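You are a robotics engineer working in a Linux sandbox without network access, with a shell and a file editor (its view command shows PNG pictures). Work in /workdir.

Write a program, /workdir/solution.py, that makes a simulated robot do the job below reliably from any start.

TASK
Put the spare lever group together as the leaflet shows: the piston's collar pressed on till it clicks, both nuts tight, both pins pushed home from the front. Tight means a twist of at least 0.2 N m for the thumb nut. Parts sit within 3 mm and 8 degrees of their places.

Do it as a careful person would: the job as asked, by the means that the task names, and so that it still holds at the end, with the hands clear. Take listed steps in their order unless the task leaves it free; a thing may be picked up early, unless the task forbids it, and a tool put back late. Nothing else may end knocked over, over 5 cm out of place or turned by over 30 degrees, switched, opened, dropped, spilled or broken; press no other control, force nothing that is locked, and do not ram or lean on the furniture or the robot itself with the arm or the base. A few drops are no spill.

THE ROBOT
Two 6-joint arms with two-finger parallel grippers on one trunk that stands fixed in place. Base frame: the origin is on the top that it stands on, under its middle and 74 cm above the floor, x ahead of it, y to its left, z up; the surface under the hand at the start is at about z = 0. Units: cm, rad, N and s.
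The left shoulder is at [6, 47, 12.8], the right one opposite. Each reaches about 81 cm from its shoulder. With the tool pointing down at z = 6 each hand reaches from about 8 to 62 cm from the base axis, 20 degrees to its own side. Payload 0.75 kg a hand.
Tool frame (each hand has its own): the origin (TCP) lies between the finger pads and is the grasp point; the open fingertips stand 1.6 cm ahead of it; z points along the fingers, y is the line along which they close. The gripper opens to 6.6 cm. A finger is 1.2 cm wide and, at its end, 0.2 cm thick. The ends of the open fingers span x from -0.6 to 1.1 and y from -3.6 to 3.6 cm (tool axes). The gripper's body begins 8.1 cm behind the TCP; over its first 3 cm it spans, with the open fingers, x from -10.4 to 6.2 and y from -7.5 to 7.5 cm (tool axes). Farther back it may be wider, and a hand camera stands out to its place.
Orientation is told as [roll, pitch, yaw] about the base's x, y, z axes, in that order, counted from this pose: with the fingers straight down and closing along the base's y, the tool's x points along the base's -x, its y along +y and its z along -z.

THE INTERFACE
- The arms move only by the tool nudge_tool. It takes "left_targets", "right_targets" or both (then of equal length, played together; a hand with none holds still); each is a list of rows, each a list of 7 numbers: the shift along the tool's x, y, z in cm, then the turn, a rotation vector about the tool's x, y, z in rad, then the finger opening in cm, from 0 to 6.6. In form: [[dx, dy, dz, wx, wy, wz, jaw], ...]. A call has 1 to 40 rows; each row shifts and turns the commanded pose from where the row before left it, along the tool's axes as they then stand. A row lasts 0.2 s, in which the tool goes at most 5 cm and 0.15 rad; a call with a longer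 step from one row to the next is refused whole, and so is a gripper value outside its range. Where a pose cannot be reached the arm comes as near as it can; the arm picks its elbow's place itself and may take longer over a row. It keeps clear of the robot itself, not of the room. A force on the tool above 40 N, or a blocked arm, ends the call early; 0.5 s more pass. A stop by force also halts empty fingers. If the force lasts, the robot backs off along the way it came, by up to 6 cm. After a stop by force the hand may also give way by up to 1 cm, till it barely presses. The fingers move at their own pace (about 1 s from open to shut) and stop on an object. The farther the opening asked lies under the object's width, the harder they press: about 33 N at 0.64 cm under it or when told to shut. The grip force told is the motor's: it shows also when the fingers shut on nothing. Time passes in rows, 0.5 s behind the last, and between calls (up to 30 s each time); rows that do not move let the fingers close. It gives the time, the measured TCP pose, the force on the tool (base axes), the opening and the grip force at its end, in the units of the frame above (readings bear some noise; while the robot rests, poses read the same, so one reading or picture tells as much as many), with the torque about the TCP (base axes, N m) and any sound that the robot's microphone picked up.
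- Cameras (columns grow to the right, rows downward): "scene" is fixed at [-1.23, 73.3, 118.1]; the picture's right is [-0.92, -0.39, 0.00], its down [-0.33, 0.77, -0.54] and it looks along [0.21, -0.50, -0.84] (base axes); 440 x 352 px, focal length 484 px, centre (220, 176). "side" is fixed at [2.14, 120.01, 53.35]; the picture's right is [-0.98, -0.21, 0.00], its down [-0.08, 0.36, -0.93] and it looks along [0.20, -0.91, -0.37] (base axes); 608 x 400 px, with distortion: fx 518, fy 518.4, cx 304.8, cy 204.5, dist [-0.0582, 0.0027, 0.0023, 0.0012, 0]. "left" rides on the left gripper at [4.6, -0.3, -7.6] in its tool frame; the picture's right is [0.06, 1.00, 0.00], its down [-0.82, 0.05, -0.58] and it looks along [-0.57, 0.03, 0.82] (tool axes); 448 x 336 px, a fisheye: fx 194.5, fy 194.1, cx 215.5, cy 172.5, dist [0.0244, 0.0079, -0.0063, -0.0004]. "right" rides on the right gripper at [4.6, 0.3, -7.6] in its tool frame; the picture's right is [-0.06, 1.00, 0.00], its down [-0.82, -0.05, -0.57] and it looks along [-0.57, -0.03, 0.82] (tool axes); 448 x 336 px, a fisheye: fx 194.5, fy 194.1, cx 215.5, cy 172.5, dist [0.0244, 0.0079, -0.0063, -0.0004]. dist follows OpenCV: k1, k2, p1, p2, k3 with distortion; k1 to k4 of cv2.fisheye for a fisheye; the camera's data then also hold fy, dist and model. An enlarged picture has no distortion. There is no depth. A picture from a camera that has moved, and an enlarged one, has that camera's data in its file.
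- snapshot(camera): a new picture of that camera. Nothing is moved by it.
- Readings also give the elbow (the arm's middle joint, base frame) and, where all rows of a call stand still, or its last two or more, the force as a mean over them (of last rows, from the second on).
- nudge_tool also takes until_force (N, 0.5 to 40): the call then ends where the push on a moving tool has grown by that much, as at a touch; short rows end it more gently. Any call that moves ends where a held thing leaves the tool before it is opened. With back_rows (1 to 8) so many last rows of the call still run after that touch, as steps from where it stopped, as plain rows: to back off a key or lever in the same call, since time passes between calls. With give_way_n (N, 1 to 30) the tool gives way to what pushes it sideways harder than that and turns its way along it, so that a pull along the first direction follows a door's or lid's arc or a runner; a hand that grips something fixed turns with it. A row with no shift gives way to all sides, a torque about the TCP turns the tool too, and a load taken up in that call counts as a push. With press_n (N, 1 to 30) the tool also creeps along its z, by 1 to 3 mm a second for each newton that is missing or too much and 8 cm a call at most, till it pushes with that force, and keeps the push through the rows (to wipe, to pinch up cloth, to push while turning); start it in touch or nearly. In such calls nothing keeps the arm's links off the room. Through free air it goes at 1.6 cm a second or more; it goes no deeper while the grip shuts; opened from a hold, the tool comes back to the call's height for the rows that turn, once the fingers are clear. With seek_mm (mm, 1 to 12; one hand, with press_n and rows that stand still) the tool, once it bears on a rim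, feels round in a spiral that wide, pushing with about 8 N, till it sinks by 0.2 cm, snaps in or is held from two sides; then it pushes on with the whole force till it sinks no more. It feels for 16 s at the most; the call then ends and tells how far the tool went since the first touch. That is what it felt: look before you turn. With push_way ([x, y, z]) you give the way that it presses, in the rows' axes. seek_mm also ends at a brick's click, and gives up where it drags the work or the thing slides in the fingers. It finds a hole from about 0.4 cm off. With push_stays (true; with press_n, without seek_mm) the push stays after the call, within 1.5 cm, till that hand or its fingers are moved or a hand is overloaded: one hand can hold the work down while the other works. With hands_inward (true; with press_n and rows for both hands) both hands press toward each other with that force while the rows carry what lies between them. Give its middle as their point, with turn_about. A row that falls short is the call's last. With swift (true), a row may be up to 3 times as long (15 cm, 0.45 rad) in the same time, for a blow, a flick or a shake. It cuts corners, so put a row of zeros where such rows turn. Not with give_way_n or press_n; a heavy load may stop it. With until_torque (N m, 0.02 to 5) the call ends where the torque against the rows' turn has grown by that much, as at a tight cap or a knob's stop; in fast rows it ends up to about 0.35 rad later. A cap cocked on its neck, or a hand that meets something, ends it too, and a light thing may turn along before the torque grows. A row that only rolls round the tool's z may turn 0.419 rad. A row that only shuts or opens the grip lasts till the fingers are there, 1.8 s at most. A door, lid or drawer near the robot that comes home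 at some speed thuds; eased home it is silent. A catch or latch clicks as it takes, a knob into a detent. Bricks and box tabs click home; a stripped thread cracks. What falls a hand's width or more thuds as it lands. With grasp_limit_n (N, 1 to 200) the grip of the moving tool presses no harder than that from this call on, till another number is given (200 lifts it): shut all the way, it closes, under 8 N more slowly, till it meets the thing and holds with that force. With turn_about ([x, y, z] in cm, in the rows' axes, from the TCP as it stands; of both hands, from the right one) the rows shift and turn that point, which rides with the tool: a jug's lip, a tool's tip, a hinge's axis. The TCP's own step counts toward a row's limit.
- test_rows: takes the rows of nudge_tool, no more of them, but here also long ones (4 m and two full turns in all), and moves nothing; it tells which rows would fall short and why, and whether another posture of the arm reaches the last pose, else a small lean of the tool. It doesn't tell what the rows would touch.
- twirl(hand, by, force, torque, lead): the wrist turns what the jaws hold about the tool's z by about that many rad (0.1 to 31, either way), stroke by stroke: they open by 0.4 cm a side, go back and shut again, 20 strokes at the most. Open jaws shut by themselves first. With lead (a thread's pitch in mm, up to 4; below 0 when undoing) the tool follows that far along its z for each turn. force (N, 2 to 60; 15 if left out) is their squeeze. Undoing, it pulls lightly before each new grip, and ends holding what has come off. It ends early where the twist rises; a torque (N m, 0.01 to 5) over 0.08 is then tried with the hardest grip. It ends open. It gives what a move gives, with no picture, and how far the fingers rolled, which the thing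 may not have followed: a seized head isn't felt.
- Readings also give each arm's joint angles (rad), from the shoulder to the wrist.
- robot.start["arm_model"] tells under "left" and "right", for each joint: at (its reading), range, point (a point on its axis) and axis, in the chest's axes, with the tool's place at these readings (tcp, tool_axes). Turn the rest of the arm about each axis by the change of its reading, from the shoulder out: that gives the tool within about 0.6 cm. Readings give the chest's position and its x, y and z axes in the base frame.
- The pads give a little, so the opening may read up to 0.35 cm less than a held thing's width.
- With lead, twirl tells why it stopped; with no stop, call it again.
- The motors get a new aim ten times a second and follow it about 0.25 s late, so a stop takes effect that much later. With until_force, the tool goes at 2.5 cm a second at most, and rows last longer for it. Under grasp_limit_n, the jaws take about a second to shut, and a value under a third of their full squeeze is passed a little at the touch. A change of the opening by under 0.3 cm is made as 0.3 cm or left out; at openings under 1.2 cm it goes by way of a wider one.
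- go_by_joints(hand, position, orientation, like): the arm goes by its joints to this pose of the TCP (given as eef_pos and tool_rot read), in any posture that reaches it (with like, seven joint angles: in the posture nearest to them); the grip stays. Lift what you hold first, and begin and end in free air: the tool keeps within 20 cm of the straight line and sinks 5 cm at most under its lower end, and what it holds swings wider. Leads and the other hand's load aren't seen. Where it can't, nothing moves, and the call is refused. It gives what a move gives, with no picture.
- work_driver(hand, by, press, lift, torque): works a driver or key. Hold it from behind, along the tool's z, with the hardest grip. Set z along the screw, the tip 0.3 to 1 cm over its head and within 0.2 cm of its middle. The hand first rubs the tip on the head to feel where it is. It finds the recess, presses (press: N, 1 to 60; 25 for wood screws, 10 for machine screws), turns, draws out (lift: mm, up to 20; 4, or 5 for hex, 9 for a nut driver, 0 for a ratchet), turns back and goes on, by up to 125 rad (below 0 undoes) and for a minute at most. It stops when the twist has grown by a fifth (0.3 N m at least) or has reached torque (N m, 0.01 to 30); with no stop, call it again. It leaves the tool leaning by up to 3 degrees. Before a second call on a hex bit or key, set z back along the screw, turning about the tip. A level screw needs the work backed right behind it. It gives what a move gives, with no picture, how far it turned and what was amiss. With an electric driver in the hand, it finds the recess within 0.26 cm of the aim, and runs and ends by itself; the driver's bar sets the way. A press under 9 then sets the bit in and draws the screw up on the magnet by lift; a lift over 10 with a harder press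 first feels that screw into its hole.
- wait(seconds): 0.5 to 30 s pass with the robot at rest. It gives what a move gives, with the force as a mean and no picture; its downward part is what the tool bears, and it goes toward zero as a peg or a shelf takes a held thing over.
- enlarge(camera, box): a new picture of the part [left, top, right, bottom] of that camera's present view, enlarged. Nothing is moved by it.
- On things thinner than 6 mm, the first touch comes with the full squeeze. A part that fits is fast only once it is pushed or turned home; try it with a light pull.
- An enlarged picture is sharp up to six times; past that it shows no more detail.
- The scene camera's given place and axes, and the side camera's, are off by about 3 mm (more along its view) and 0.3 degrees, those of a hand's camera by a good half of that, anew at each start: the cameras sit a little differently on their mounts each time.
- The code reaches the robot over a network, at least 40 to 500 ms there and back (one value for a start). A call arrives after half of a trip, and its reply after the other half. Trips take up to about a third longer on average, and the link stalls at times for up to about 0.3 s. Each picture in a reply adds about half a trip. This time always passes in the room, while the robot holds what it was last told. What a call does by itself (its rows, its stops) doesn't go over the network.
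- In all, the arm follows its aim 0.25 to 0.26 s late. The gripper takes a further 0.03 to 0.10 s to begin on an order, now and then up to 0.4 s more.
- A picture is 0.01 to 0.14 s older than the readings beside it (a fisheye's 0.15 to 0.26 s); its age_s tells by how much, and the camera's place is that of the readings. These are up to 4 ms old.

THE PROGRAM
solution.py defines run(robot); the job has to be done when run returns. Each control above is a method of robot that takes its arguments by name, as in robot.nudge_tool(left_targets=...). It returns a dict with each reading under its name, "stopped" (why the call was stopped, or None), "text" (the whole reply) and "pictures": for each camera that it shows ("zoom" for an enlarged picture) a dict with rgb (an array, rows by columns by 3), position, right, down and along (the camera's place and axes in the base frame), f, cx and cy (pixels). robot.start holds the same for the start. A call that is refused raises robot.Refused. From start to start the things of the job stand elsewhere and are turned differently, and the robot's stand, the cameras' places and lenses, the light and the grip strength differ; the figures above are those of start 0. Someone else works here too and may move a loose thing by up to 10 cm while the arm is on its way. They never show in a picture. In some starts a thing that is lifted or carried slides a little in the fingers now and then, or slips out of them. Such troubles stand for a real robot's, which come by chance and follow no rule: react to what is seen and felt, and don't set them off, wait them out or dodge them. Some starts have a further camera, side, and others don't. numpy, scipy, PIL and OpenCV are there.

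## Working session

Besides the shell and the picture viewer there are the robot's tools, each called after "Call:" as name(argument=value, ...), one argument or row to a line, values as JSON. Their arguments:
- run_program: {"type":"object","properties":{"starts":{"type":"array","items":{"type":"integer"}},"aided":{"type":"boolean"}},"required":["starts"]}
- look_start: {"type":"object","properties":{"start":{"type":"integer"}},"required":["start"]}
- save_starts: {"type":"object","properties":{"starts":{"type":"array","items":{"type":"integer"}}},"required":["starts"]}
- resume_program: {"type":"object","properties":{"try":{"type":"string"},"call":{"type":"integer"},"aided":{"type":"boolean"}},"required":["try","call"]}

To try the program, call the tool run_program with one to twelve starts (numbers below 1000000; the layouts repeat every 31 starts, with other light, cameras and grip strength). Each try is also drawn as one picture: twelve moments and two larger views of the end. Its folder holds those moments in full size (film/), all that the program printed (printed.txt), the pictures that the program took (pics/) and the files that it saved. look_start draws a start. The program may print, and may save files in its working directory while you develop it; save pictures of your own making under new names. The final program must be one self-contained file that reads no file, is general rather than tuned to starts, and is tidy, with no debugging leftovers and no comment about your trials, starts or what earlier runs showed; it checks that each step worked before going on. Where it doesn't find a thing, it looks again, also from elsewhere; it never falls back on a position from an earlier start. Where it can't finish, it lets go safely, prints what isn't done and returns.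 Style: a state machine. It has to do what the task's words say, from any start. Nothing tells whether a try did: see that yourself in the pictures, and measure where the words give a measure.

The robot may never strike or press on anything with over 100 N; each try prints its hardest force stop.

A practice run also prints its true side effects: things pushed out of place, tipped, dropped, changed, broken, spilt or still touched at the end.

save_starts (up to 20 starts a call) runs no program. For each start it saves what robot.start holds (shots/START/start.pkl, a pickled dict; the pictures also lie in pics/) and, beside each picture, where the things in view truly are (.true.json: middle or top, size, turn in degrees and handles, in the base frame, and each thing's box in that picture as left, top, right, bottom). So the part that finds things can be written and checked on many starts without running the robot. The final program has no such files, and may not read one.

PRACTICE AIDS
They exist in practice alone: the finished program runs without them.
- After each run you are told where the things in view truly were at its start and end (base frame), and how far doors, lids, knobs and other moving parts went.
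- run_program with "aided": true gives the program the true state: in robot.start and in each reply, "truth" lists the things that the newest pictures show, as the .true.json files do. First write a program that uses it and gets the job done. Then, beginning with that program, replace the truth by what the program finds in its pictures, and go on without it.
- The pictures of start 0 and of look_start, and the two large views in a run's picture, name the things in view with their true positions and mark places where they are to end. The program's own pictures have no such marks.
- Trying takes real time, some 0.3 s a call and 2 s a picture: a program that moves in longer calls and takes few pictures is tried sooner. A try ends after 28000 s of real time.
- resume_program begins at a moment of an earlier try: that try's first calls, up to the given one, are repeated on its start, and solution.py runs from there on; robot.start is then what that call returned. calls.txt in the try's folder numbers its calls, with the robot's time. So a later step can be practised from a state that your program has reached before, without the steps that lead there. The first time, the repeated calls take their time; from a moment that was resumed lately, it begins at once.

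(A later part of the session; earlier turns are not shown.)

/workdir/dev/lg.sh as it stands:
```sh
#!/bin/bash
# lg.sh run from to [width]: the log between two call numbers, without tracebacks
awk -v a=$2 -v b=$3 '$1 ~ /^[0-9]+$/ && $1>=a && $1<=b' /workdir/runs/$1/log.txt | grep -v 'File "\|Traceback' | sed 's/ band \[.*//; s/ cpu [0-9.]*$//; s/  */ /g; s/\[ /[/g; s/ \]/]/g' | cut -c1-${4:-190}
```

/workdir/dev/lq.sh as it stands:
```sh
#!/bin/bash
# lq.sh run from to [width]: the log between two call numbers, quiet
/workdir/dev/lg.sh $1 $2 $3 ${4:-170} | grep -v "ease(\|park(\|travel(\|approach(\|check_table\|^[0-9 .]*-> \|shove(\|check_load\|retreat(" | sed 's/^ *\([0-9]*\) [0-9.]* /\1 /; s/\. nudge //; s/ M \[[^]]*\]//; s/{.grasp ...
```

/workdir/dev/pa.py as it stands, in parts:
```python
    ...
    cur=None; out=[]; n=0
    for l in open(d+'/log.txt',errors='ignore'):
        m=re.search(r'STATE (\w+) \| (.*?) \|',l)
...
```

```bash
cd /workdir; dev/lq.sh 049_start15 203 232 190; echo; dev/lq.sh 049_start13 140 165 190
```

```text
203 see spacer ring OK score 0.67 n 760 chi 3.7 off [-0.12 -0.02 -0.17] [0.2 -0.1 -0.] sd 0.16 err [0.56 0.05 0.02] tilt 0.1/0 yaw -0.0/-74.0
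204 l 7 pos [30.97 16.7 2.74] F [1.4 -1.9 3.3] w 6.02 0.1 
204 settled across 0.02 along -0.14 turn 0.2
204 sight(left,spacer ring)
205 see spacer ring OK score 0.66 n 900 chi 0.8 off [-0.01 0. 0.04] [0.3 -0.1 -0.] sd 0.11 err [0.57 0.06 0.02] tilt 0.1/0 yaw -0.0/-74.0
205 settled across 0.03 along -0.12 turn 0.2
206 l 4 pos [31.04 16.65 1.8] F [1.5 -0.4 2.6] w 6.02 0.0 
206 settled across 0.06 along 0.07 turn 0.2
207 l 1 pos [31.03 16.68 1.78] F [2.1 -1.2 -0.9] w 6.02 0.0 
208 l 1 g200 pos [31.01 16.64 1.79] F [2.1 -0.7 -0.1] w 4.51 28.5 
209 l 5 pos [30.96 16.59 4.32] F [-1.2 -0.2 -6.3] w 4.51 28.4 
210 see spacer ring OK score 0.69 n 900 chi 0.2 off [0.02 -0.02 0.03] [0.1 -0. 0.] sd 0.13 err [0.52 0.07 -0.07] tilt 0.5/0 yaw 44.7/-74.0
210 PLAN left cost 0.69 grip 0.28 home
210 STATE fit | put the spacer ring on | real 208
210 bring(left,_,_)
211 l 25 pos [31.3 16.19 15.64] F [-1.5 0.1 -0.7] w 0.0 22.9 ['stopped in row 6 (left hand): the held thing left the tool; the commanded pose is now the mea
211 TRACE play < drive < travel < approach < bring < fit
211 CHECKPOINT t211 211
211 PRINT Trouble while trying to put the spacer ring on: the left arm stopped in row 6 (left hand): the held thing left the tool; the commanded pose is now the measured one
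211 STATE recover | put the spacer ring on | real 209
212 l 3 pos [31.29 16.19 15.64] F [-0.5 2. -1.4] w 0.0 22.7 
213 l 3 g200 pos [31.26 16.15 15.66] F [0.2 -0.7 0.1] w 0.79 0.0 
213 withdraw(left,_)
214 l 6 pos [31.16 16.17 18.88] F [0. 0.6 -5.6] w 0.79 0.0 
214 STATE search | put the spacer ring on | real 211
214 search()
214 search_with(left)
215 seen_at_haunt(left,spacer ring)
216 see spacer ring REJECTED score 0.58 n 424 chi 11.0 off [-0.48 -0.14 -0.13] [-1.5 0.3 0.1] sd 0.23 err [0.27 0.46 0.02] tilt 0.1/0 yaw -0.0/-76.0
217 see spacer ring REJECTED score 0.59 n 426 chi 3.3 off [-0.46 -0.13 -0.12] [-2.6 0.7 0.1] sd 1.01 err [0.27 0.46 0.02] tilt 0.1/0 yaw -0.0/-76.0
218 see spacer ring REJECTED score 0.44 n 34 chi 0.5 off [0.01 -0.07 -0.06] [0.1 0.5 0.2] sd 0.22 err [5.43 -13.01 4.6] tilt 0.1/0 yaw -87.3/-76.0
219 see spacer ring OK score 0.61 n 34 chi 4.4 off [0.07 -0.05 -0.23] [-5.2 7.2 2.4] sd 1.00 err [5.31 -13.11 4.79] tilt 9.0/0 yaw -87.5/-76.0
219 STATE check | put the spacer ring on | real 214
219 CHECKPOINT 04 219
219 STATE fetch | put the second seal on | real 214
219 take(seal,_)
220 r 1 pos [25.16 -47.52 30.25] F [1.5 0.3 2.2] w 6.19 0.1 
221 l 19 pos [25.42 47.16 29.86] F [3.5 1.5 2.8] w 0.79 0.1 
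222 l 2 pos [25.76 47.08 29.91] F [-4.4 0.4 -5.5] w 0.79 0.1 
223 r 27 pos [46.1 -7.73 17.59] F [-11.4 -10. -3.6] w 6.19 0.0 
225 r 7 pos [45.95 -7.57 8.55] F [2.6 1.3 3.7] w 6.19 0.1 
225 sight(right,seal)
226 see seal OK score 0.64 n 645 chi 1.1 off [-0.05 -0.05 0.01] [-0.4 -0.2 -0.3] sd 0.17 err [0.76 0.1 -0.01] tilt 0.1/0 yaw 0.0/91.0
227 r 9 pos [45.75 -7.63 2.64] F [2.9 1.5 3.5] w 6.19 0.1 
227 settled across 0.04 along 0.12 turn 0.2
227 sight(right,seal)
228 see seal OK score 0.52 n 900 chi 2.2 off [-0. 0.03 -0.09] [0. -0.1 -0.1] sd 0.11 err [0.75 0.04 -0.01] tilt 0.1/0 yaw 0.0/91.0
228 settled across 0.10 along 0.06 turn 0.2
229 r 3 pos [45.83 -7.73 2.05] F [2.7 1.6 2.7] w 6.19 0.0 
230 r 3 pos [45.75 -7.81 1.51] F [1.8 1.6 4.2] w 6.19 0.1 
230 settled across 0.10 along -0.01 turn 0.3
231 r 1 pos [45.74 -7.8 1.47] F [0.2 0. -0.3] w 6.19 0.0 
232 r 1 g4.0 pos [45.73 -7.79 1.52] F [-5.5 -3.9 0.4] w 4.49 3.0 

140 l 4 pos [16.8 6.86 12.62] F [4.4 -14.1 1.3] w 6.57 0.1 
140 sight(left,liner)
141 see liner OK score 0.63 n 682 chi 3.6 off [-0.18 0.32 0.07] [0.1 -0.1 -0.] sd 0.23 err [-0.03 -0.25 -0.] tilt 0.0/0 yaw 0.0/-55.0
142 l 7 pos [16.81 6.45 8.24] F [2. -2.6 3.1] w 6.57 0.0 
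142 settled across 0.10 along 0.08 turn 0.4
142 sight(left,liner)
143 see liner OK score 0.56 n 627 chi 2.3 off [-0.03 -0. 0.06] [0. -0.1 -0.] sd 0.11 err [-0.04 -0.26 -0.01] tilt 0.0/0 yaw 0.0/-55.0
143 settled across 0.08 along 0.11 turn 0.4
144 l 4 pos [16.8 6.51 7.26] F [0. -3.1 3.3] w 6.57 0.1 
145 l 4 pos [16.85 6.58 6.29] F [-1.6 3.7 1.7] w 6.57 0.0 
145 settled across 0.11 along -0.05 turn 0.8
146 l 1 pos [16.84 6.61 6.32] F [-1.5 5.5 -1.3] w 6.57 0.1 
147 l 1 g200 pos [16.85 6.55 6.33] F [1.4 -0.5 0.6] w 5.79 32.6 
148 l 7 pos [16.86 6.52 9.46] F [0.5 0.8 -5.1] w 5.79 33.1 
149 see liner OK score 0.52 n 589 chi 0.6 off [-0.05 0. -0.04] [0.1 -0.1 -0.] sd 0.23 err [0.01 -0.25 -0.03] tilt 0.2/0 yaw -45.2/-55.0
149 PLAN left cost 1.36 grip 1.14 home
149 STATE fit | put the liner in | real 162
149 bring(left,_,_)
150 l 40 pos [16.78 6.4 23.15] F [2.3 -8.2 3.8] w 0.0 24.2 ['heard: thud', 'stopped in row 8 (left hand): the held thing left the tool; the commanded pose 
150 TRACE play < drive < travel < approach < bring < fit
150 CHECKPOINT t150 150
150 PRINT Trouble while trying to put the liner in: the left arm stopped in row 8 (left hand): the held thing left the tool; the commanded pose is now the measured one
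150 STATE recover | put the liner in | real 164
151 l 3 pos [16.78 6.4 23.13] F [2.6 -7.2 4.8] w 0.0 24.9 
152 l 3 g200 pos [16.77 6.41 23.11] F [1.9 -3.2 1.8] w 0.81 0.1 
152 withdraw(left,_)
153 l 6 pos [16.7 6.36 26.38] F [-1.5 2.1 -5.6] w 0.81 0.0 
153 STATE search | put the liner in | real 165
153 search()
153 search_with(left)
154 seen_at_haunt(left,liner)
155 see liner REJECTED score 0.02 n 321 chi 0.6 off [-0.17 0.05 0.02] [-0.1 0.1 0.1] sd 0.26 err [-4.34 -9.86 0.29] tilt 0.0/87 yaw 0.0/-25.0
156 see liner REJECTED score 0.11 n 185 chi 11.5 off [-1.15 3.03 0.9] [-1. 0.3 0.1] sd 1.01 err [-4.34 -9.86 0.29] tilt 0.0/87 yaw 0.0/-25.0
157 see liner REJECTED score 0.03 n 274 chi 1.4 off [-0.24 0.03 0.03] [0.2 0.2 0.1] sd 0.26 err [-4.08 -10.82 0.3] tilt 0.0/87 yaw -45.1/-25.0
158 see liner REJECTED score 0.93 n 18 chi 21.1 off [2.54 3.72 0.72] [-0.3 -1.5 -0.5] sd 1.01 err [-4.08 -10.82 0.3] tilt 0.0/87 yaw -45.1/-25.0
158 spot(left,liner)
158 search_with(right)
159 seen_at_haunt(right,liner)
159 spot(right,liner)
160 spot(right,liner,parts board)
160 rate right liner [29.69 -37.48] 0.08 edges 0.16
160 rate right liner [20.48 -37.15] 0.03 edges 0.08
160 rate right liner [17.33 -36.5] 0.07 edges 0.12
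160 rate right liner [24.9 -37.1] 0.07 edges 0.14
160 rate right liner [27.29 -37.29] 0.07 edges 0.14
160 search_with(scene)
161 seen_at_haunt(scene,liner)
162 see liner REJECTED score 0.04 n 371 chi 6.3 off [0.09 -0.51 0.29] [0.1 0.2 -0.2] sd 0.28 err [-4.34 -9.86 0.29] tilt 0.0/87 yaw 0.0/-25.0
163 see liner REJECTED score 0.07 n 373 chi 4.2 off [-1.88 -0.53 0.59] [-0.5 0.3 -0.3] sd 1.02 err [-4.34 -9.86 0.29] tilt 0.0/87 yaw 0.0/-25.0
164 see liner REJECTED score 0.29 n 260 chi 2.7 off [-0.39 0.27 -0.14] [-0.3 -0.1 -0.2] sd 0.31 err [22.47 -15.14 3.5] tilt 0.0/87 yaw -139.9/-25.0
165 see liner REJECTED score 0.32 n 286 chi 2.1 off [-0.67 0.48 -0.4] [-4.5 -1.8 1.8] sd 1.03 err [22.47 -15.14 3.5] tilt 0.0/87 yaw -139.9/-25.0
```

```bash
cd /workdir; grep -a "left the tool" runs/0[34]*/log.txt | grep -a " pos " | sed 's/runs\///; s/\/log.txt//; s/  */ /g; s/F \[.*w / w /; s/(left hand).*//; s/(right hand).*//' | cut -c1-140 | while read l; do r=$(echo $l | cut -d: -f1); n=$(echo $l | cut -d: -f2 | awk '{print $1}'); s=$(awk -v n=$n '$1<=n && /STATE/' runs/$r/log.txt | tail -1 | sed 's/.*STATE//; s/| real.*//'); echo "$l |$s"; done; ls -d runs/0[34]* | wc -l; echo; dev/lq.sh 049_start25 1018 1056 200
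```

```text
031_start0: 373 487.5 . nudge r 6 pos [30.02 0.76 13.86]  w the measured one'] |
034_start0: 490 777.2 . nudge l 4 pos [20.57 1.9 13.36]  w the measured one'] [(11.5, 0), (11.4, 0)] |
043_start12: 214 245.1 . nudge l 9 pos [23.72 10.35 17.07]  w the measured one'] | recover | put the spacer ring on 
045_start13: 280 426.0 . nudge l 33 pos [36.17 26.59 21.18]  w the measured one'] | recover | put the second seal on 
045_start3: 98 122.0 . nudge l 7 pos [37.51 19.14 9.54]  w the measured one'] | recover | put the liner in 
046_start12: 378 487.6 . nudge r 28 pos [24.83 -2.98 20.51]  w the measured one'] | recover | put the cover on 
046_start13: 715 1278.5 . nudge r 34 {'until_torque': 0.18} pos [46.36 -2.96 13.93]  w the measured one'] | fasten | tighten a thumb nut 
047_start10: 294 375.6 . nudge l 18 pos [34.81 20.79 20.54]  w the measured one'] | recover | put the collar on 
047_start5: 243 420.7 . nudge l 40 pos [26.14 30.37 22.36]  w the measured one'] | recover | put the spacer ring on 
047_start7: 275 469.5 . nudge r 21 pos [24.15 10.39 11.75]  w the measured one'] | recover | put the spacer ring on 
048_start11: 156 232.2 . nudge l 4 pos [36.76 10.28 18.68]  w the measured one'] | recover | put the piston in 
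048_start11: 178 272.5 . nudge l 4 pos [36.63 10.2 20.35]  w the measured one'] | recover | put the first seal on 
048_start16: 186 229.9 . nudge l 5 pos [22.8 15.25 4.93]  w the measured one'] | recover | put the first seal on 
048_start21: 395 557.0 . nudge l 23 pos [15.27 -7.89 9.5 ]  w the measured one'] | recover | put the cover on 
049_start13: 150 175.5 . nudge l 40 pos [16.78 6.4 23.15]  w the measured one'] | recover | put the liner in 
049_start15: 211 301.2 . nudge l 25 pos [31.3 16.19 15.64]  w the measured one'] | recover | put the spacer ring on 
049_start21: 343 469.6 . nudge r 26 pos [ 33.69 -15.66 20.09]  w the measured one'] | recover | put the cover on 
049_start25: 704 1141.0 . nudge r 17 {'until_torque': 0.18} pos [47.68 -5.42 14.15]  w the measured one'] | fasten | tighten a thumb nut 
049_start25: 780 1266.6 . nudge r 4 pos [48.13 -6.1 14.01]  w the measured one'] | recover | tighten a thumb nut 
87

1018 r 2 pos [48.63 -6.98 15.34] F [-0.4 -0.3 -0.9] w 1.22 29.2 
1018 settled across 0.07 along 0.19 turn 0.6
1019 r 7 pos [47.78 -6.93 15.33] F [13.3 4.4 -3.8] w 1.22 29.0 
1020 r 2 pos [47.67 -6.84 15.38] F [-0.4 1.2 -1.4] w 1.22 29.1 
1021 r 2 pos [47.65 -6.83 15.39] F [-1.1 0.2 -1.4] w 1.22 29.1 
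1022 r 4 pos [46.67 -6.54 15.37] F [10.8 4.3 -4.] w 1.22 29.1 
1023 r 4 pos [45.53 -6.36 15.39] F [11.6 5.9 -4.4] w 1.22 29.1 
1023 let_go(right,_,_)
1024 r 1 pos [45.52 -6.36 15.39] F [7.7 3.3 -1.5] w 1.22 29.3 
1025 r 3 g200 pos [45.49 -6.34 15.38] F [6.4 2.6 -1.7] w 2.74 0.1 
1025 withdraw(right,_)
1026 r 13 pos [47.06 -6.59 16.67] F [0.8 -0.2 -1.9] w 2.81 2.8 ['stops so far: 1', 'stopped in row 13 (right hand): the arm was blocked (hand on something outside); t
1026 TRACE play < drive < withdraw < let_go < fit
1026 CHECKPOINT t1026 1026
1026 PRINT Trouble while trying to put a pin in: the right arm stopped in row 13 (right hand): the arm was blocked (hand on something outside); the commanded pose is now the measured one
1026 STATE recover | put a pin in | real 1223
1027 r 3 g200 pos [47.09 -6.59 16.7] F [5.5 2.3 -0.2] w 3.64 0.1 ['stops so far: 1'] 
1027 withdraw(right,_)
1028 r 8 pos [47.35 -6.64 21.44] F [-1. 0.8 -3.9] w 3.64 0.0 ['stops so far: 1'] 
1028 STATE check | put a pin in | real 1228
1029 see lever OK score 0.67 n 251 chi 9.1 off [-0.1 -0.03 -0.] [-0.4 0.3 -0.3] sd 0.07 err [0.14 -0.12 -0.04] tilt 0.2/0 yaw 78.8/79.0
1029 see pin OK score 0.75 n 57 chi 1.5 off [0.02 -0.04 -0.07] [-2.1 -3.5 2.3] sd 0.23 err [0.13 -0.14 -0.02] tilt 85.5/94 yaw -99.6/27.0
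1029 CHECKPOINT 18 1029
1029 STATE fasten | push a pin home | real 1229
1029 push_pin(pin)
1029 stand_over(pin,_,1.60,0.00,_)
1030 r 3 pos [47.34 -6.65 21.6] F [-0.7 0.4 -4.2] w 0.0 24.6 ['stops so far: 1'] 
1031 r 40 pos [40.96 -8.1 25.87] F [-8. -4.7 -1.] w 0.0 24.6 ['stops so far: 1'] 
1032 r 40 pos [49.98 -4.23 19.41] F [-13.8 -8.9 -4.5] w 0.0 24.9 ['stops so far: 1'] 
1033 r 1 pos [50.04 -4.17 19.41] F [-15.2 -8.1 -4.4] w 0.0 24.2 ['stops so far: 1'] 
1035 r 3 pos [47.53 -6.36 17.74] F [12.9 7.4 1.5] w 0.0 24.2 ['stops so far: 1'] 
1035 sight(right,lever)
1036 see lever OK score 0.64 n 196 chi 0.2 off [0. 0.01 -0.02] [-0.1 0.1 -0.1] sd 0.13 err [0.12 -0.13 -0.04] tilt 0.2/0 yaw 79.0/79.0
1037 r 4 pos [47.68 -6.33 16.37] F [2.6 1.1 4.] w 0.0 24.6 ['stops so far: 1'] 
1037 settled across 0.09 along -0.09 turn 0.3
1038 see lever OK score 0.67 n 192 chi 2.0 off [0.01 -0.04 -0.06] [0. 0. -0.2] sd 0.09 err [0.13 -0.15 -0.04] tilt 0.2/0 yaw 79.1/79.0
1038 see pin NONE
1038 sight(right,pin)
1039 see pin REJECTED score 0.31 n 18 chi 0.2 off [-0.02 -0.09 -0.06] [0.5 -0.1 0.] sd 0.24 err [0.15 -0.18 -0.02] tilt 85.5/94 yaw -99.2/27.0
1040 see pin OK score 0.71 n 42 chi 2.4 off [0.37 0.58 0.17] [2.7 -4. 3.2] sd 0.93 err [-0.44 -0.5 -0.01] tilt 84.0/94 yaw -104.6/27.0
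1040 withdraw(right,_)
1041 r 6 pos [48.12 -6.48 19.27] F [-1. 0.8 -5.5] w 0.0 24.2 ['stops so far: 1'] 
1041 CHECKPOINT 19 1041
1041 STATE fasten | push a pin home | real 1241
1041 push_pin(pin)
1041 stand_over(pin,_,1.60,0.00,_)
1042 r 3 pos [48.13 -6.48 19.37] F [0.7 0. -4.2] w 0.0 24.4 ['stops so far: 1'] 
1043 r 40 pos [39.87 -14.31 22.14] F [7.3 2.9 -0.8] w 0.0 24.3 ['stops so far: 1'] 
1044 r 40 pos [47.5 -17.71 18.69] F [-9.6 -1.4 1.1] w 0.0 25.1 ['stops so far: 1'] 
1046 r 4 pos [47.66 -11.89 17.06] F [-8.6 -4.7 1.2] w 0.0 24.9 ['stops so far: 1'] 
1046 sight(right,lever)
1047 see lever OK score 0.71 n 283 chi 0.7 off [0.06 0. 0.1] [-0.1 0. 0.1] sd 0.15 err [0.08 -0.11 -0.04] tilt 0.2/0 yaw 79.1/79.0
1048 r 4 pos [47.44 -11.54 15.24] F [-2.5 -1. 2.] w 0.0 24.3 ['stops so far: 1'] 
1048 settled across 0.14 along -0.08 turn 0.5
1049 see lever OK score 0.52 n 83 chi 31.8 off [0.24 -0.05 -0.08] [-0. -0. 0.2] sd 0.10 err [0.07 -0.15 -0.04] tilt 0.2/0 yaw 79.3/79.0
1049 see pin REJECTED score 0.08 n 11 chi 6.5 off [0.02 0.28 0.41] [6.1 0.6 -0.8] sd 0.24 err [-0.12 -0.09 0.02] tilt 97.2/94 yaw -104.5/-78.0
1049 sight(right,pin)
1050 see pin REJECTED score 0.13 n 15 chi 9.0 off [0.07 0.42 0.41] [6.2 -2.2 0.8] sd 0.26 err [-0.12 -0.09 0.02] tilt 97.2/94 yaw -104.5/-78.0
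1051 see pin REJECTED score 0.27 n 50 chi 3.1 off [0.03 1. 0.33] [-0.9 4.7 -2.7] sd 1.03 err [-0.12 -0.09 0.02] tilt 97.2/94 yaw -104.5/-78.0
1051 TRACE sight < gauge_pin < push_pin < fasten
1051 CHECKPOINT t1051 1051
1051 PRINT Trouble while trying to push a pin home: the pin is not where it was
1051 STATE recover | push a pin home | real 1251
1052 r 3 g200 pos [47.43 -11.51 15.17] F [1.1 0.5 2.] w 0.79 0.0 ['stops so far: 1'] 
1052 withdraw(right,_)
1053 r 6 pos [47.75 -11.39 18.12] F [-0.7 0.1 -4.5] w 0.79 0.1 ['stops so far: 1'] 
1053 STATE search | push a pin home | real 1252
1053 search()
1053 search_with(left)
1054 seen_at_haunt(left,pin)
1054 spot(left,pin)
1054 search_with(right)
1055 seen_at_haunt(right,pin)
1055 spot(right,pin)
1055 search_with(scene)
1056 seen_at_haunt(scene,pin)
```

```bash
cd /workdir; dev/lq.sh 049_start25 104 135 150 | grep -v "^[0-9]* rate"; dev/lq.sh 049_start25 696 830 110 | grep -av "see \|settled" | cut -c1-105 | awk 'NR%1==0' | grep -a "tighten\|torque\|twist\|TRACE\|STATE\|->" | head -40; grep -a "^ *1026 " runs/049_start25/log.txt | head -3 | cut -c1-600
```

```text
104 r 11 pos [42.75 -13.15 9.01] F [-0.1 -0.3 -4.6] w 3.17 0.0 
104 sight(right,group head)
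105 see group head OK score 0.62 n 440 chi 3.8 off [0.56 0.01 0.76] [-0.1 0.3 -0.1] sd 0.53 err [0.34 -0.16 0.] tilt 0.1/0 yaw 78.4/79.0
105 CHECKPOINT 00 105
105 STATE fetch | put the liner in | real 112
105 take(liner,_)
106 r 1 pos [42.72 -13.12 9.13] F [0. 0.6 -4.1] w 6.55 0.0 
107 r 23 pos [29.86 -3.85 19.27] F [-4.9 -8.9 -4.3] w 6.55 0.2 
109 r 4 pos [30.29 -3.77 13.04] F [0.7 1.2 3.9] w 6.55 0.1 
109 sight(right,liner)
110 see liner OK score 0.68 n 513 chi 1.4 off [-0.13 0.06 0.11] [-0.2 -0. 0.] sd 0.17 err [0.25 -0.06 -0.01] tilt 0.0/0 yaw 0.0/19.0
111 r 7 pos [30.14 -3.9 8.68] F [0.4 1.5 3.6] w 6.55 0.1 
111 settled across 0.15 along -0.06 turn 0.5
111 sight(right,liner)
112 see liner OK score 0.64 n 586 chi 1.9 off [0.02 -0.04 0.03] [-0.2 0. 0.1] sd 0.11 err [0.24 -0.04 -0.01] tilt 0.0/0 yaw 0.0/19.0
113 r 2 pos [30.22 -3.92 8.6] F [4.3 4.7 1.5] w 6.55 0.0 
113 settled across 0.09 along -0.09 turn 0.9
114 r 4 pos [30.17 -3.93 7.9] F [0.5 2.1 3.2] w 6.55 0.0 
115 r 6 pos [30.13 -3.88 6.89] F [0.7 2.6 2.8] w 6.55 0.2 
115 settled across 0.15 along 0.05 turn 0.2
116 r 1 pos [30.15 -3.89 6.88] F [1.2 0.3 0.1] w 6.55 0.0 
117 r 1 g200 pos [30.13 -3.84 6.89] F [1.1 1. -0.1] w 5.83 32.4 
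118 r 7 pos [30.03 -3.84 9.87] F [-0.3 -1.8 -6.3] w 5.83 33.2 
119 see liner OK score 0.57 n 600 chi 0.6 off [0.05 0.05 -0.02] [-0.4 0.1 0.1] sd 0.21 err [0.22 -0.08 0.02] tilt 0.4/0 yaw 59.8/19.0
119 PLAN right cost 1.81 grip 0.64 home
119 STATE fit | put the liner in | real 122
119 bring(right,_,_)
120 r 15 pos [41.43 -2.26 25.6] F [-9.8 -12.7 -9.] w 5.83 32.9 
122 r 3 pos [43.63 -4.21 23.84] F [11.5 12. 5.2] w 5.83 33.2 
123 see liner OK score 0.54 n 431 chi 0.1 off [0.01 -0. -0.] [0.1 0. 0.1] sd 0.10 err [0.18 -0.18 0.06] tilt 0.7/1 yaw 48.4/8.0
123 see group head OK score 0.72 n 456 chi 3.0 off [0.12 0.08 -0.11] [-0.1 0.3 -0.2] sd 0.19 err [0.2 -0.16 0.01] tilt 0.1/0 yaw 78.7/79.0
124 r 13 pos [43.38 -4.26 16.63] F [9.1 10.9 0.9] w 5.83 33.1 
124 settled across 0.10 along -0.06 turn 0.3
125 see liner OK score 0.58 n 382 chi 0.0 off [0. -0. 0.] [0. 0. 0.] sd 0.10 err [0.28 -0.2 -0.06] tilt 0.4/0 yaw 48.7/8.0
125 see group head OK score 0.68 n 474 chi 0.5 off [0. -0.02 0.] [-0.1 -0.1 0.] sd 0.08 err [0.2 -0.16 0.01] tilt 0.1/0 yaw 78.6/79.0
126 r 2 pos [43.4 -4.3 16.59] F [-0.8 -1.7 -2.8] w 5.83 33.4 
126 settled across 0.06 along 0.14 turn 0.3
127 r 7 pos [43.45 -4.28 15.37] F [-1.4 -0.2 1.4] w 5.83 32.5 
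128 r 4 pos [43.4 -4.31 14.54] F [2.7 1.7 2.9] w 5.83 32.9 
129 r 4 pos [43.41 -4.33 13.83] F [2.2 2.2 3.5] w 5.83 32.5 
130 r 4 pos [43.48 -4.31 13.09] F [1.5 1.3 3.4] w 5.83 32.6 
131 r 4 pos [43.42 -4.3 12.1] F [-0.4 1.3 3.] w 5.83 32.6 
132 r 4 pos [43.47 -4.27 11.35] F [1.6 2.5 2.8] w 5.83 32.5 
132 let_go(right,_,_)
133 r 1 pos [43.47 -4.28 11.29] F [-2.8 -3.4 -2.4] w 5.83 32.8 
134 r 3 g200 pos [43.47 -4.28 11.34] F [-2.8 -3.1 -2.5] w 6.59 0.0 
134 withdraw(right,_)
135 r 6 pos [43.47 -4.35 15.04] F [-0.7 -1.6 -5.] w 6.59 0.1 
135 STATE check | put the liner in | real 134
696 r 17 {'until_torque': 0.18} pos [47.63 -5.44 13.12] F [-13.5 -13.4 -5.3] M [0.03 -0.15 0.0
704 r 17 {'until_torque': 0.18} pos [47.68 -5.42 14.15] F [2.4 2.4 1.9] w 
719 r 17 {'until_torque': 0.18} pos [47.6 -5.37 12.89] F [3.9 5.9 1.8] w 2
727 r 17 {'until_torque': 0.18} pos [47.59 -5.41 13.01] F [-3.7 -2.9 -0.3] M [-0.22 -0.11 0.09
735 r 17 {'until_torque': 0.18} pos [47.62 -5.4 12.5] F [-9.6 -9.5 -1.3]
755 r 17 {'until_torque': 0.18} pos [47.6 -5.4 12.98] F [7.8 7.7 6.5] w 2.
763 r 17 {'until_torque': 0.18} pos [47.52 -5.34 12.81] F [6. 7.9 4.1] w 2.
771 r 17 {'until_torque': 0.18} pos [47.47 -5.45 12.75] F [-1.8 -1.3 -0.2] M [0.06 -0.05 -0.11
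780 TRACE play < tighten < turn_nut < fasten
780 PRINT Trouble while trying to tighten a thumb nut: the right arm stopped in row 4 (right hand): th
780 STATE recover | tighten a thumb nut | real 895
782 STATE fasten | tighten a thumb nut | real 896
790 tighten(_)
792 r 17 {'until_torque': 0.18} pos [47.73 -5.43 12.91] F [-2.7 -2.6 -0.7]
807 STATE fasten | tighten a thumb nut | real 922
815 tighten(_)
817 r 30 {'until_torque': 0.18} pos [38.81 -3.44 12.99] F [-1.3 -2.5 -0.2] 
825 r 30 {'until_torque': 0.18} pos [38.69 -3.19 13.24] F [-4.7 -6. -6.3] w 2
1026 1698.7    . nudge r 13  pos [47.06 -6.59 16.67] F [ 0.8 -0.2 -1.9] M [0.08 0.03 0.09] w 2.81 2.8 ['stops so far: 1', 'stopped in row 13 (right hand): the arm was blocked (hand on something outside); the commanded pose is now the measured one'] 
1026 1698.7  TRACE play < drive < withdraw < let_go < fit
1026 1698.7  CHECKPOINT t1026 1026
```

View /workdir/runs/049_start25/film.png

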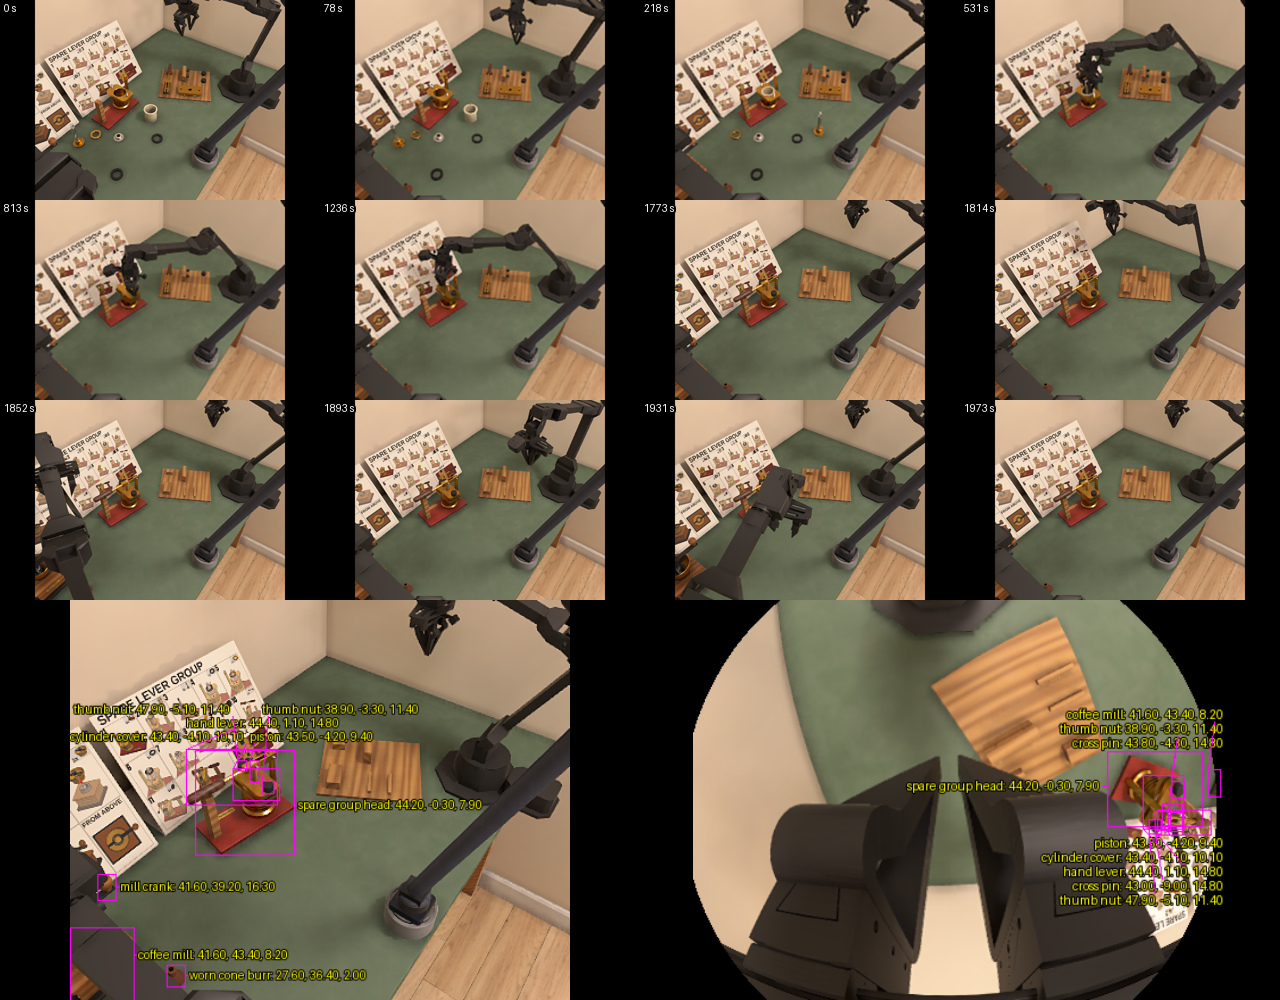

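```bash
cd /workdir; dev/lg.sh 049_start25 684 806 175 | grep -av "see group\|ease(\|park\|travel\|approach\|check_table" | sed 's/^ *\([0-9]*\) [0-9.]* /\1 /; s/\. nudge //; s/{.grasp_limit_n.: \([0-9.]*\)}/g\1/; s/{.until_torque.: 0.18}/UT/; s/F \[[^]]*\] //' | cut -c1-130 | awk 'NR<=62 || NR>=128'
```

```text
684 r 2 pos [47.93 -5.51 13.43] M [-0.12 0.05 -0.02] w 3.28 0.1 
685 r 2 pos [47.84 -5.41 13.3] M [-0.23 0.15 -0.02] w 3.28 0.0 
686 r 2 pos [47.92 -5.51 13.09] M [-0.22 0.13 -0.04] w 3.28 0.1 
686 settled across 0.16 along -0.05 turn 1.8
687 r 2 g200 pos [47.86 -5.41 13.08] M [-0.25 0.01 -0.04] w 2.48 32.7 
688 r 17 UT pos [47.83 -5.57 13.09] M [-0.26 -0.08 0.03] w 2.56 33.1 
689 r 3 pos [47.94 -5.67 13.1] M [-0.15 0.07 0.03] w 3.24 0.1 
690 r 13 pos [47.99 -5.71 13.24] M [0.21 -0.16 -0.02] w 3.28 0.1 
691 see thumb nut OK score 0.62 n 74 chi 0.4 off [0. -0.01 0.03] [-0. 0.4 0.4] sd 0.12 err [0.18 -0.03 -0.14] tilt 1.6/0 yaw -86.1
692 r 2 pos [47.87 -5.58 13.22] M [-0.24 0.1 -0.02] w 3.24 0.1 
693 r 2 pos [47.9 -5.67 13.05] M [0.2 -0.09 -0.04] w 3.24 0.3 
694 r 2 pos [47.68 -5.45 13.03] M [0.18 -0.14 0.] w 3.24 0.0 
694 settled across 0.04 along -0.11 turn 0.3
695 r 2 g200 pos [47.68 -5.44 13.04] M [-0.33 0.13 0.01] w 2.48 33.2 
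696 r 17 UT pos [47.63 -5.44 13.12] M [0.03 -0.15 0.01] w 2.52 32.7 
697 r 3 pos [47.72 -5.35 13.34] M [0.08 -0.15 0.01] w 3.2 0.1 
698 r 13 pos [47.69 -5.34 13.54] M [0.21 -0.12 -0.02] w 3.2 0.0 
699 see thumb nut OK score 0.66 n 66 chi 0.2 off [-0. -0.01 0.03] [-0.2 -0.2 -0.3] sd 0.12 err [0.18 -0.03 -0.16] tilt 1.7/0 yaw -
700 r 2 pos [47.7 -5.36 13.59] M [0.12 -0.03 -0.03] w 3.2 0.1 
701 r 2 pos [47.69 -5.35 13.61] M [0.13 0.02 -0.02] w 3.2 0.2 
702 r 2 pos [47.69 -5.34 13.63] M [0.13 -0.02 -0.04] w 3.2 0.1 
702 settled across 0.11 along 0.50 turn 0.4
703 r 2 g200 pos [47.78 -5.41 13.63] M [-0.25 0.12 -0.02] w 2.45 33.0 
704 r 17 UT pos [47.68 -5.42 14.15] M [-0.11 0.02 0.02] w 0.0 24.4 ['stopped in row 10 (right hand): the held thing left th
705 r 3 pos [47.65 -5.41 14.22] M [0.22 -0.11 -0.02] w 3.2 0.2 
706 r 8 pos [47.67 -5.43 14.13] M [0. 0.06 0.] w 3.2 0.0 
707 r 3 pos [47.7 -5.41 13.01] M [-0.15 0.19 -0.02] w 3.2 0.0 
707 settled across 0.04 along -0.12 turn 0.5
708 r 2 g200 pos [47.69 -5.41 13.] M [0.2 -0.02 -0.02] w 2.45 32.3 
709 r 4 pos [47.69 -5.4 12.99] M [-0.3 -0.18 0.06] w 2.45 32.8 
710 r 4 pos [47.68 -5.4 12.97] M [-0.3 -0.18 0.03] w 2.45 33.2 
711 r 4 pos [47.67 -5.4 12.96] M [-0.5 -0.02 0.03] w 2.48 33.0 
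712 r 4 pos [47.65 -5.41 12.97] M [-0.64 0.04 0.04] w 2.48 32.8 
713 r 4 pos [47.65 -5.41 12.97] M [-0.38 -0.14 0.07] w 2.48 32.8 
714 r 4 pos [47.65 -5.41 12.99] M [-0.19 -0.21 0.05] w 2.52 33.3 
715 r 3 pos [47.64 -5.41 12.99] M [0.19 -0.11 0.02] w 3.2 0.1 
716 r 9 pos [47.63 -5.47 12.88] M [-0.09 0.02 -0.04] w 3.2 0.0 
717 see thumb nut OK score 0.65 n 66 chi 0.2 off [-0. 0.01 0.01] [0.2 -0.1 -0.1] sd 0.12 err [0.18 -0.03 -0.16] tilt 1.7/0 yaw -86
717 settled across 0.09 along -0.23 turn 0.9
718 r 2 g200 pos [47.62 -5.46 12.88] M [0.03 -0.05 -0.01] w 2.45 32.6 
719 r 17 UT pos [47.6 -5.37 12.89] M [-0.65 0.23 0.05] w 2.56 33.1 
720 r 3 pos [47.61 -5.39 12.9] M [0.21 -0.11 0.02] w 3.24 0.0 
721 r 13 pos [47.6 -5.45 13.01] M [0.18 -0.07 0.] w 3.24 0.1 
722 see thumb nut OK score 0.67 n 65 chi 0.2 off [-0. 0.02 -0.] [-0. -0.2 -0.2] sd 0.12 err [0.16 -0.03 -0.15] tilt 1.7/0 yaw -86.
723 r 2 pos [47.61 -5.44 13.02] M [0.03 0.03 0.] w 3.24 0.1 
724 r 2 pos [47.6 -5.44 13.02] M [0.18 -0.13 -0.02] w 3.24 0.1 
725 r 2 pos [47.6 -5.44 13.03] M [0.23 -0.09 -0.04] w 3.24 0.1 
725 settled across 0.07 along -0.14 turn 1.3
726 r 2 g200 pos [47.6 -5.44 13.03] M [0.16 -0.11 0.05] w 2.45 32.9 
727 r 17 UT pos [47.59 -5.41 13.01] M [-0.22 -0.11 0.09] w 2.52 33.0 
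728 r 3 pos [47.61 -5.43 13.02] M [0.19 -0.09 0.04] w 3.2 0.0 
729 r 13 pos [47.62 -5.51 12.78] M [-0.13 0.16 0.01] w 3.2 0.2 
730 see thumb nut OK score 0.66 n 65 chi 0.3 off [-0. -0.03 0.05] [0.2 -0.2 -0.2] sd 0.12 err [0.19 -0.01 -0.19] tilt 1.7/0 yaw -8
731 r 2 pos [47.57 -5.61 12.64] M [0.2 -0.1 -0.01] w 3.24 0.2 
732 r 2 pos [47.69 -5.46 12.46] M [-0.35 0.13 -0.08] w 3.2 0.0 
733 r 2 pos [47.7 -5.48 12.49] M [0.12 -0.02 0.] w 3.2 0.1 
733 settled across 0.08 along -0.60 turn 2.1
734 r 2 g200 pos [47.64 -5.41 12.47] M [-0.53 0.22 -0.09] w 2.45 33.3 
735 r 17 UT pos [47.62 -5.4 12.5] M [-0.09 -0.06 -0.09] w 2.52 33.6 ['stopped in row 9 (right hand): the torque grew by 
736 r 3 pos [47.61 -5.37 12.59] M [0.15 -0.08 0.03] w 3.2 0.1 
737 r 4 pos [47.62 -5.34 12.6] M [0.16 -0.12 0.] w 3.2 0.0 
738 r 2 pos [47.61 -5.32 12.66] M [0.09 -0.2 0.04] w 3.2 0.1 
788 settled across 0.10 along 0.00 turn 0.2
789 r 4 pos [47.73 -5.41 14.15] M [-0.23 0.15 -0.02] w 3.2 0.1 
790 r 4 pos [47.71 -5.41 13.22] M [-0.18 0.17 0.] w 3.2 0.1 
790 -> 0.04
790 tighten(_)
790 settled across 0.04 along 0.04 turn 0.2
791 r 2 g200 pos [47.71 -5.42 12.86] M [-0.31 0.1 0.] w 2.52 33.1 
792 r 17 UT pos [47.73 -5.43 12.91] M [0.1 -0.02 -0.14] w 2.56 33.3 ['stopped in row 8 (right hand): the torque grew by 
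793 r 3 pos [47.69 -5.4 12.9] M [-0.04 -0.08 0.01] w 3.24 0.0 
794 r 4 pos [47.66 -5.46 12.88] M [-0.05 -0.05 -0.01] w 3.24 0.0 
795 r 2 pos [47.66 -5.46 12.87] M [-0.02 -0.02 0.] w 3.24 0.1 
796 r 2 pos [47.66 -5.47 12.87] M [-0.05 0.01 0.03] w 3.24 0.1 
797 r 2 pos [47.65 -5.47 12.86] M [-0.01 0.01 0.02] w 3.24 0.1 
797 settled across 0.08 along -0.32 turn 0.4
798 r 2 g200 pos [47.64 -5.48 12.86] M [0.16 -0.23 -0.01] w 2.48 33.2 
799 r 4 pos [47.62 -5.47 12.85] M [-0.17 -0.21 0.14] w 2.45 33.4 
800 r 4 pos [47.62 -5.46 12.86] M [-0.5 -0.1 0.16] w 2.45 32.9 
801 r 4 pos [47.62 -5.46 12.86] M [-0.47 -0.07 0.14] w 2.48 32.6 
802 r 4 pos [47.62 -5.46 12.85] M [-0.51 0.05 0.2] w 2.48 33.2 
803 r 4 pos [47.62 -5.45 12.85] M [-0.48 0.11 0.23] w 2.48 32.8 
804 r 4 pos [47.61 -5.46 12.85] M [-0.59 0.1 0.31] w 2.48 33.3 
805 r 3 pos [47.52 -5.38 12.84] M [-0.18 0.1 0.01] w 3.2 0.1 
806 r 9 pos [47.5 -5.35 12.68] M [-0.17 0.2 0.] w 3.2 0.2 
806 -> 0.29
806 withdraw(right,_)
```

```bash
cd /workdir; dev/lq.sh 049_start25 405 462 170 | grep -av "see group\|see piston" | head -64; echo; dev/lg.sh 049_start14 730 743 260 | grep -a "nudge\|TRACE"
```

```text
405 r 4 pos [40.69 -4.02 14.98] F [0.4 2. -1.] w 5.76 32.7 
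406 r 4 pos [40.65 -4.05 14.16] F [0.1 0.9 -1.7] w 5.76 33.0 
407 r 3 pos [40.71 -4.07 13.58] F [-1.1 -3. -3.4] w 5.76 33.0 
408 see cover OK score 0.81 n 341 chi 0.0 off [-0. 0. 0.] [-0. -0. -0.] sd 0.07 err [0.08 -0.03 -0.08] tilt 0.5/1 yaw 78.5/78.0
409 r 2 pos [40.71 -4.03 13.33] F [1. 1.2 -1.2] w 5.76 33.1 
409 settled across 0.03 along 0.15 turn 0.6
410 r 3 pos [40.68 -4. 12.83] F [-0.1 2.8 -1.3] w 5.76 32.2 
410 let_go(right,_,_)
411 r 1 pos [40.68 -4.04 12.82] F [2.4 3.4 -4.5] w 5.76 32.6 
412 r 3 g200 pos [40.64 -4.03 12.75] F [0. 0.1 0.2] w 6.59 0.1 
412 withdraw(right,_)
413 r 10 pos [40.82 -4.22 20.27] F [-0.4 -1.5 -5.7] w 6.59 0.0 
413 STATE check | put the cover on | real 410
413 press_cover(cover,piston)
413 stand_over(cover,_,3.00,5.40,_)
414 r 3 pos [40.74 -4.11 20.41] F [-0.5 -0.5 -5.] w 5.4 0.0 
415 r 40 pos [36.51 -9.29 25.09] F [-7. -8.5 -6.] w 5.4 0.0 
416 r 26 pos [41.13 -2.77 20.84] F [-10.9 -10.3 -5.1] w 5.4 0.1 
418 r 4 pos [43.58 -4.7 20.22] F [12.4 12.6 5.8] w 5.4 0.2 
418 sight(right,group head)
420 r 8 pos [43.45 -4.63 15.46] F [11.5 12. 3.8] w 5.4 0.1 
420 settled across 0.16 along 0.07 turn 0.3
422 r 3 pos [43.45 -4.62 15.1] F [10.3 11.2 3.] w 5.4 0.1 
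423 r 4 pos [43.42 -4.65 13.82] F [0.6 0.6 2.5] w 5.4 0.0 
424 r 2 pos [43.42 -4.72 13.33] F [9.2 7.8 0.9] w 5.4 0.1 
425 r 3 pos [43.43 -4.72 12.98] F [10.6 9.9 1.3] w 5.4 0.1 
426 r 4 pos [43.38 -4.77 12.37] F [10.2 10.3 2.2] w 5.4 0.0 
426 push_down(right,1.00,30.00)
427 r 5 pos [43.38 -4.76 12.38] F [9.7 10.1 2.2] w 5.4 0.1 
428 r 5 pos [43.4 -4.73 12.38] F [10.4 7.9 3.6] w 5.4 0.0 
429 r 6 pos [43.39 -4.74 12.39] F [9.5 7.3 4.7] w 5.4 0.0 
430 r 6 pos [43.39 -4.73 12.39] F [9.2 7.3 8.4] w 5.4 0.1 
431 r 10 pos [43.26 -4.78 13.1] F [-5. -5.8 -3.2] w 5.4 0.0 
431 withdraw(right,_)
432 r 13 pos [43.07 -4.88 20.84] F [-1.3 -0.1 -5.3] w 5.4 0.1 
433 see cover OK score 0.53 n 315 chi 5.7 off [-0. -0.24 0.69] [0.4 -0.2 0.4] sd 0.30 err [0.07 -0.06 0.15] tilt 0.5/0 yaw 78.3/78.0
433 PRINT The cover is not in its place; taking it again.
433 STATE fetch | put the cover on | real 429
433 take(cover,_)
434 r 1 pos [43.1 -4.97 21.59] F [4.8 5.3 1.1] w 6.59 0.0 
435 r 30 pos [41.68 -4.15 22.21] F [-6.6 -12.6 -4.7] w 6.59 0.2 
437 r 2 pos [41.77 -4.12 22.74] F [0.5 2.1 -2.7] w 6.59 0.0 
437 sight(right,group head)
438 sight(right,cover)
439 see cover OK score 0.55 n 197 chi 6.0 off [-0.09 -0.16 -0.03] [0.2 0.2 -0.3] sd 0.12 err [-0.04 -0.1 0.] tilt 0.3/0 yaw 78.1/78.0
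440 r 7 pos [41.51 -4.13 17.96] F [1.1 3. 3.5] w 6.59 0.1 
440 settled across 0.08 along -0.15 turn 0.4
440 sight(right,cover)
441 see cover REJECTED score 0.45 n 321 chi 99.6 off [0.08 0.33 -0.49] [2. 0.3 -0.2] sd 0.11 err [-0.04 -0.1 0.] tilt 0.3/0 yaw 78.1/78.0
442 see cover REJECTED score 0.47 n 321 chi 94.7 off [0.08 0.34 -0.52] [1.9 0.1 -0.7] sd 1.01 err [-0.04 -0.1 0.] tilt 0.3/0 yaw 78.1/78.0
442 TRACE sight < take < fetch
442 CHECKPOINT t442 442
442 PRINT Trouble while trying to put the cover on: the cover is not where it was
442 STATE recover | put the cover on | real 460
442 withdraw(right,_)
443 r 6 pos [41.49 -4.07 21.57] F [-2.3 -6.9 -5.6] w 6.59 0.1 
443 STATE search | put the cover on | real 461
443 search()
443 search_with(left)
444 seen_at_haunt(left,cover)
444 spot(left,cover)
444 search_with(right)
445 seen_at_haunt(right,cover)
446 see cover OK score 0.77 n 169 chi 0.5 off [-0.06 -0.05 -0.05] [0.3 -0.1 0.1] sd 0.21 err [-0.05 -0.11 -0.01] tilt 0.3/0 yaw 78.2/78.0

 731 1289.6 . nudge r 8 pos [31.83 -44.7 9.27] F [0.9 -0.6 3.3] M [0.17 0.04 0.16] w 2.75 0.0 
 734 1292.1 . nudge r 8 pos [32.02 -45.24 5.91] F [1.3 -0.5 4.4] M [0.15 0.06 0.17] w 2.75 0.2 
 734 1292.1 TRACE play < drive < step < settle < settle < take < fetch
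 735 1293.6 . nudge r 3 {'grasp_limit_n': 200} pos [32.01 -45.27 5.86] F [0.7 -0.8 2.4] M [0.19 -0.02 0.17] w 3.55 0.1 
 736 1295.5 . nudge r 6 pos [31.66 -45.08 9.12] F [0.4 1.3 -6.1] M [-0.15 -0.06 -0.18] w 3.55 0.1 
 737 1296.7 . nudge r 1 pos [31.66 -45.06 9.17] F [1.7 0.6 -4.] M [-0.19 0. -0.11] w 2.75 0.1 
 739 1298.1 . nudge r 2 pos [31.73 -44.99 9.15] F [2.9 -4.3 0.9] M [0.16 0.06 0.17] w 2.75 0.0 
 742 1300.5 . nudge r 7 pos [32.09 -45.27 5.9] F [0.2 -1.1 4.4] M [0.13 0.12 0.24] w 2.75 0.0 
 742 1300.5 TRACE play < drive < step < settle < settle < take < fetch
 743 1302.0 . nudge r 3 {'grasp_limit_n': 200} pos [32.08 -45.27 5.89] F [1.3 -0.9 2.7] M [0.12 0.12 0.2] w 3.55 0.0 
```

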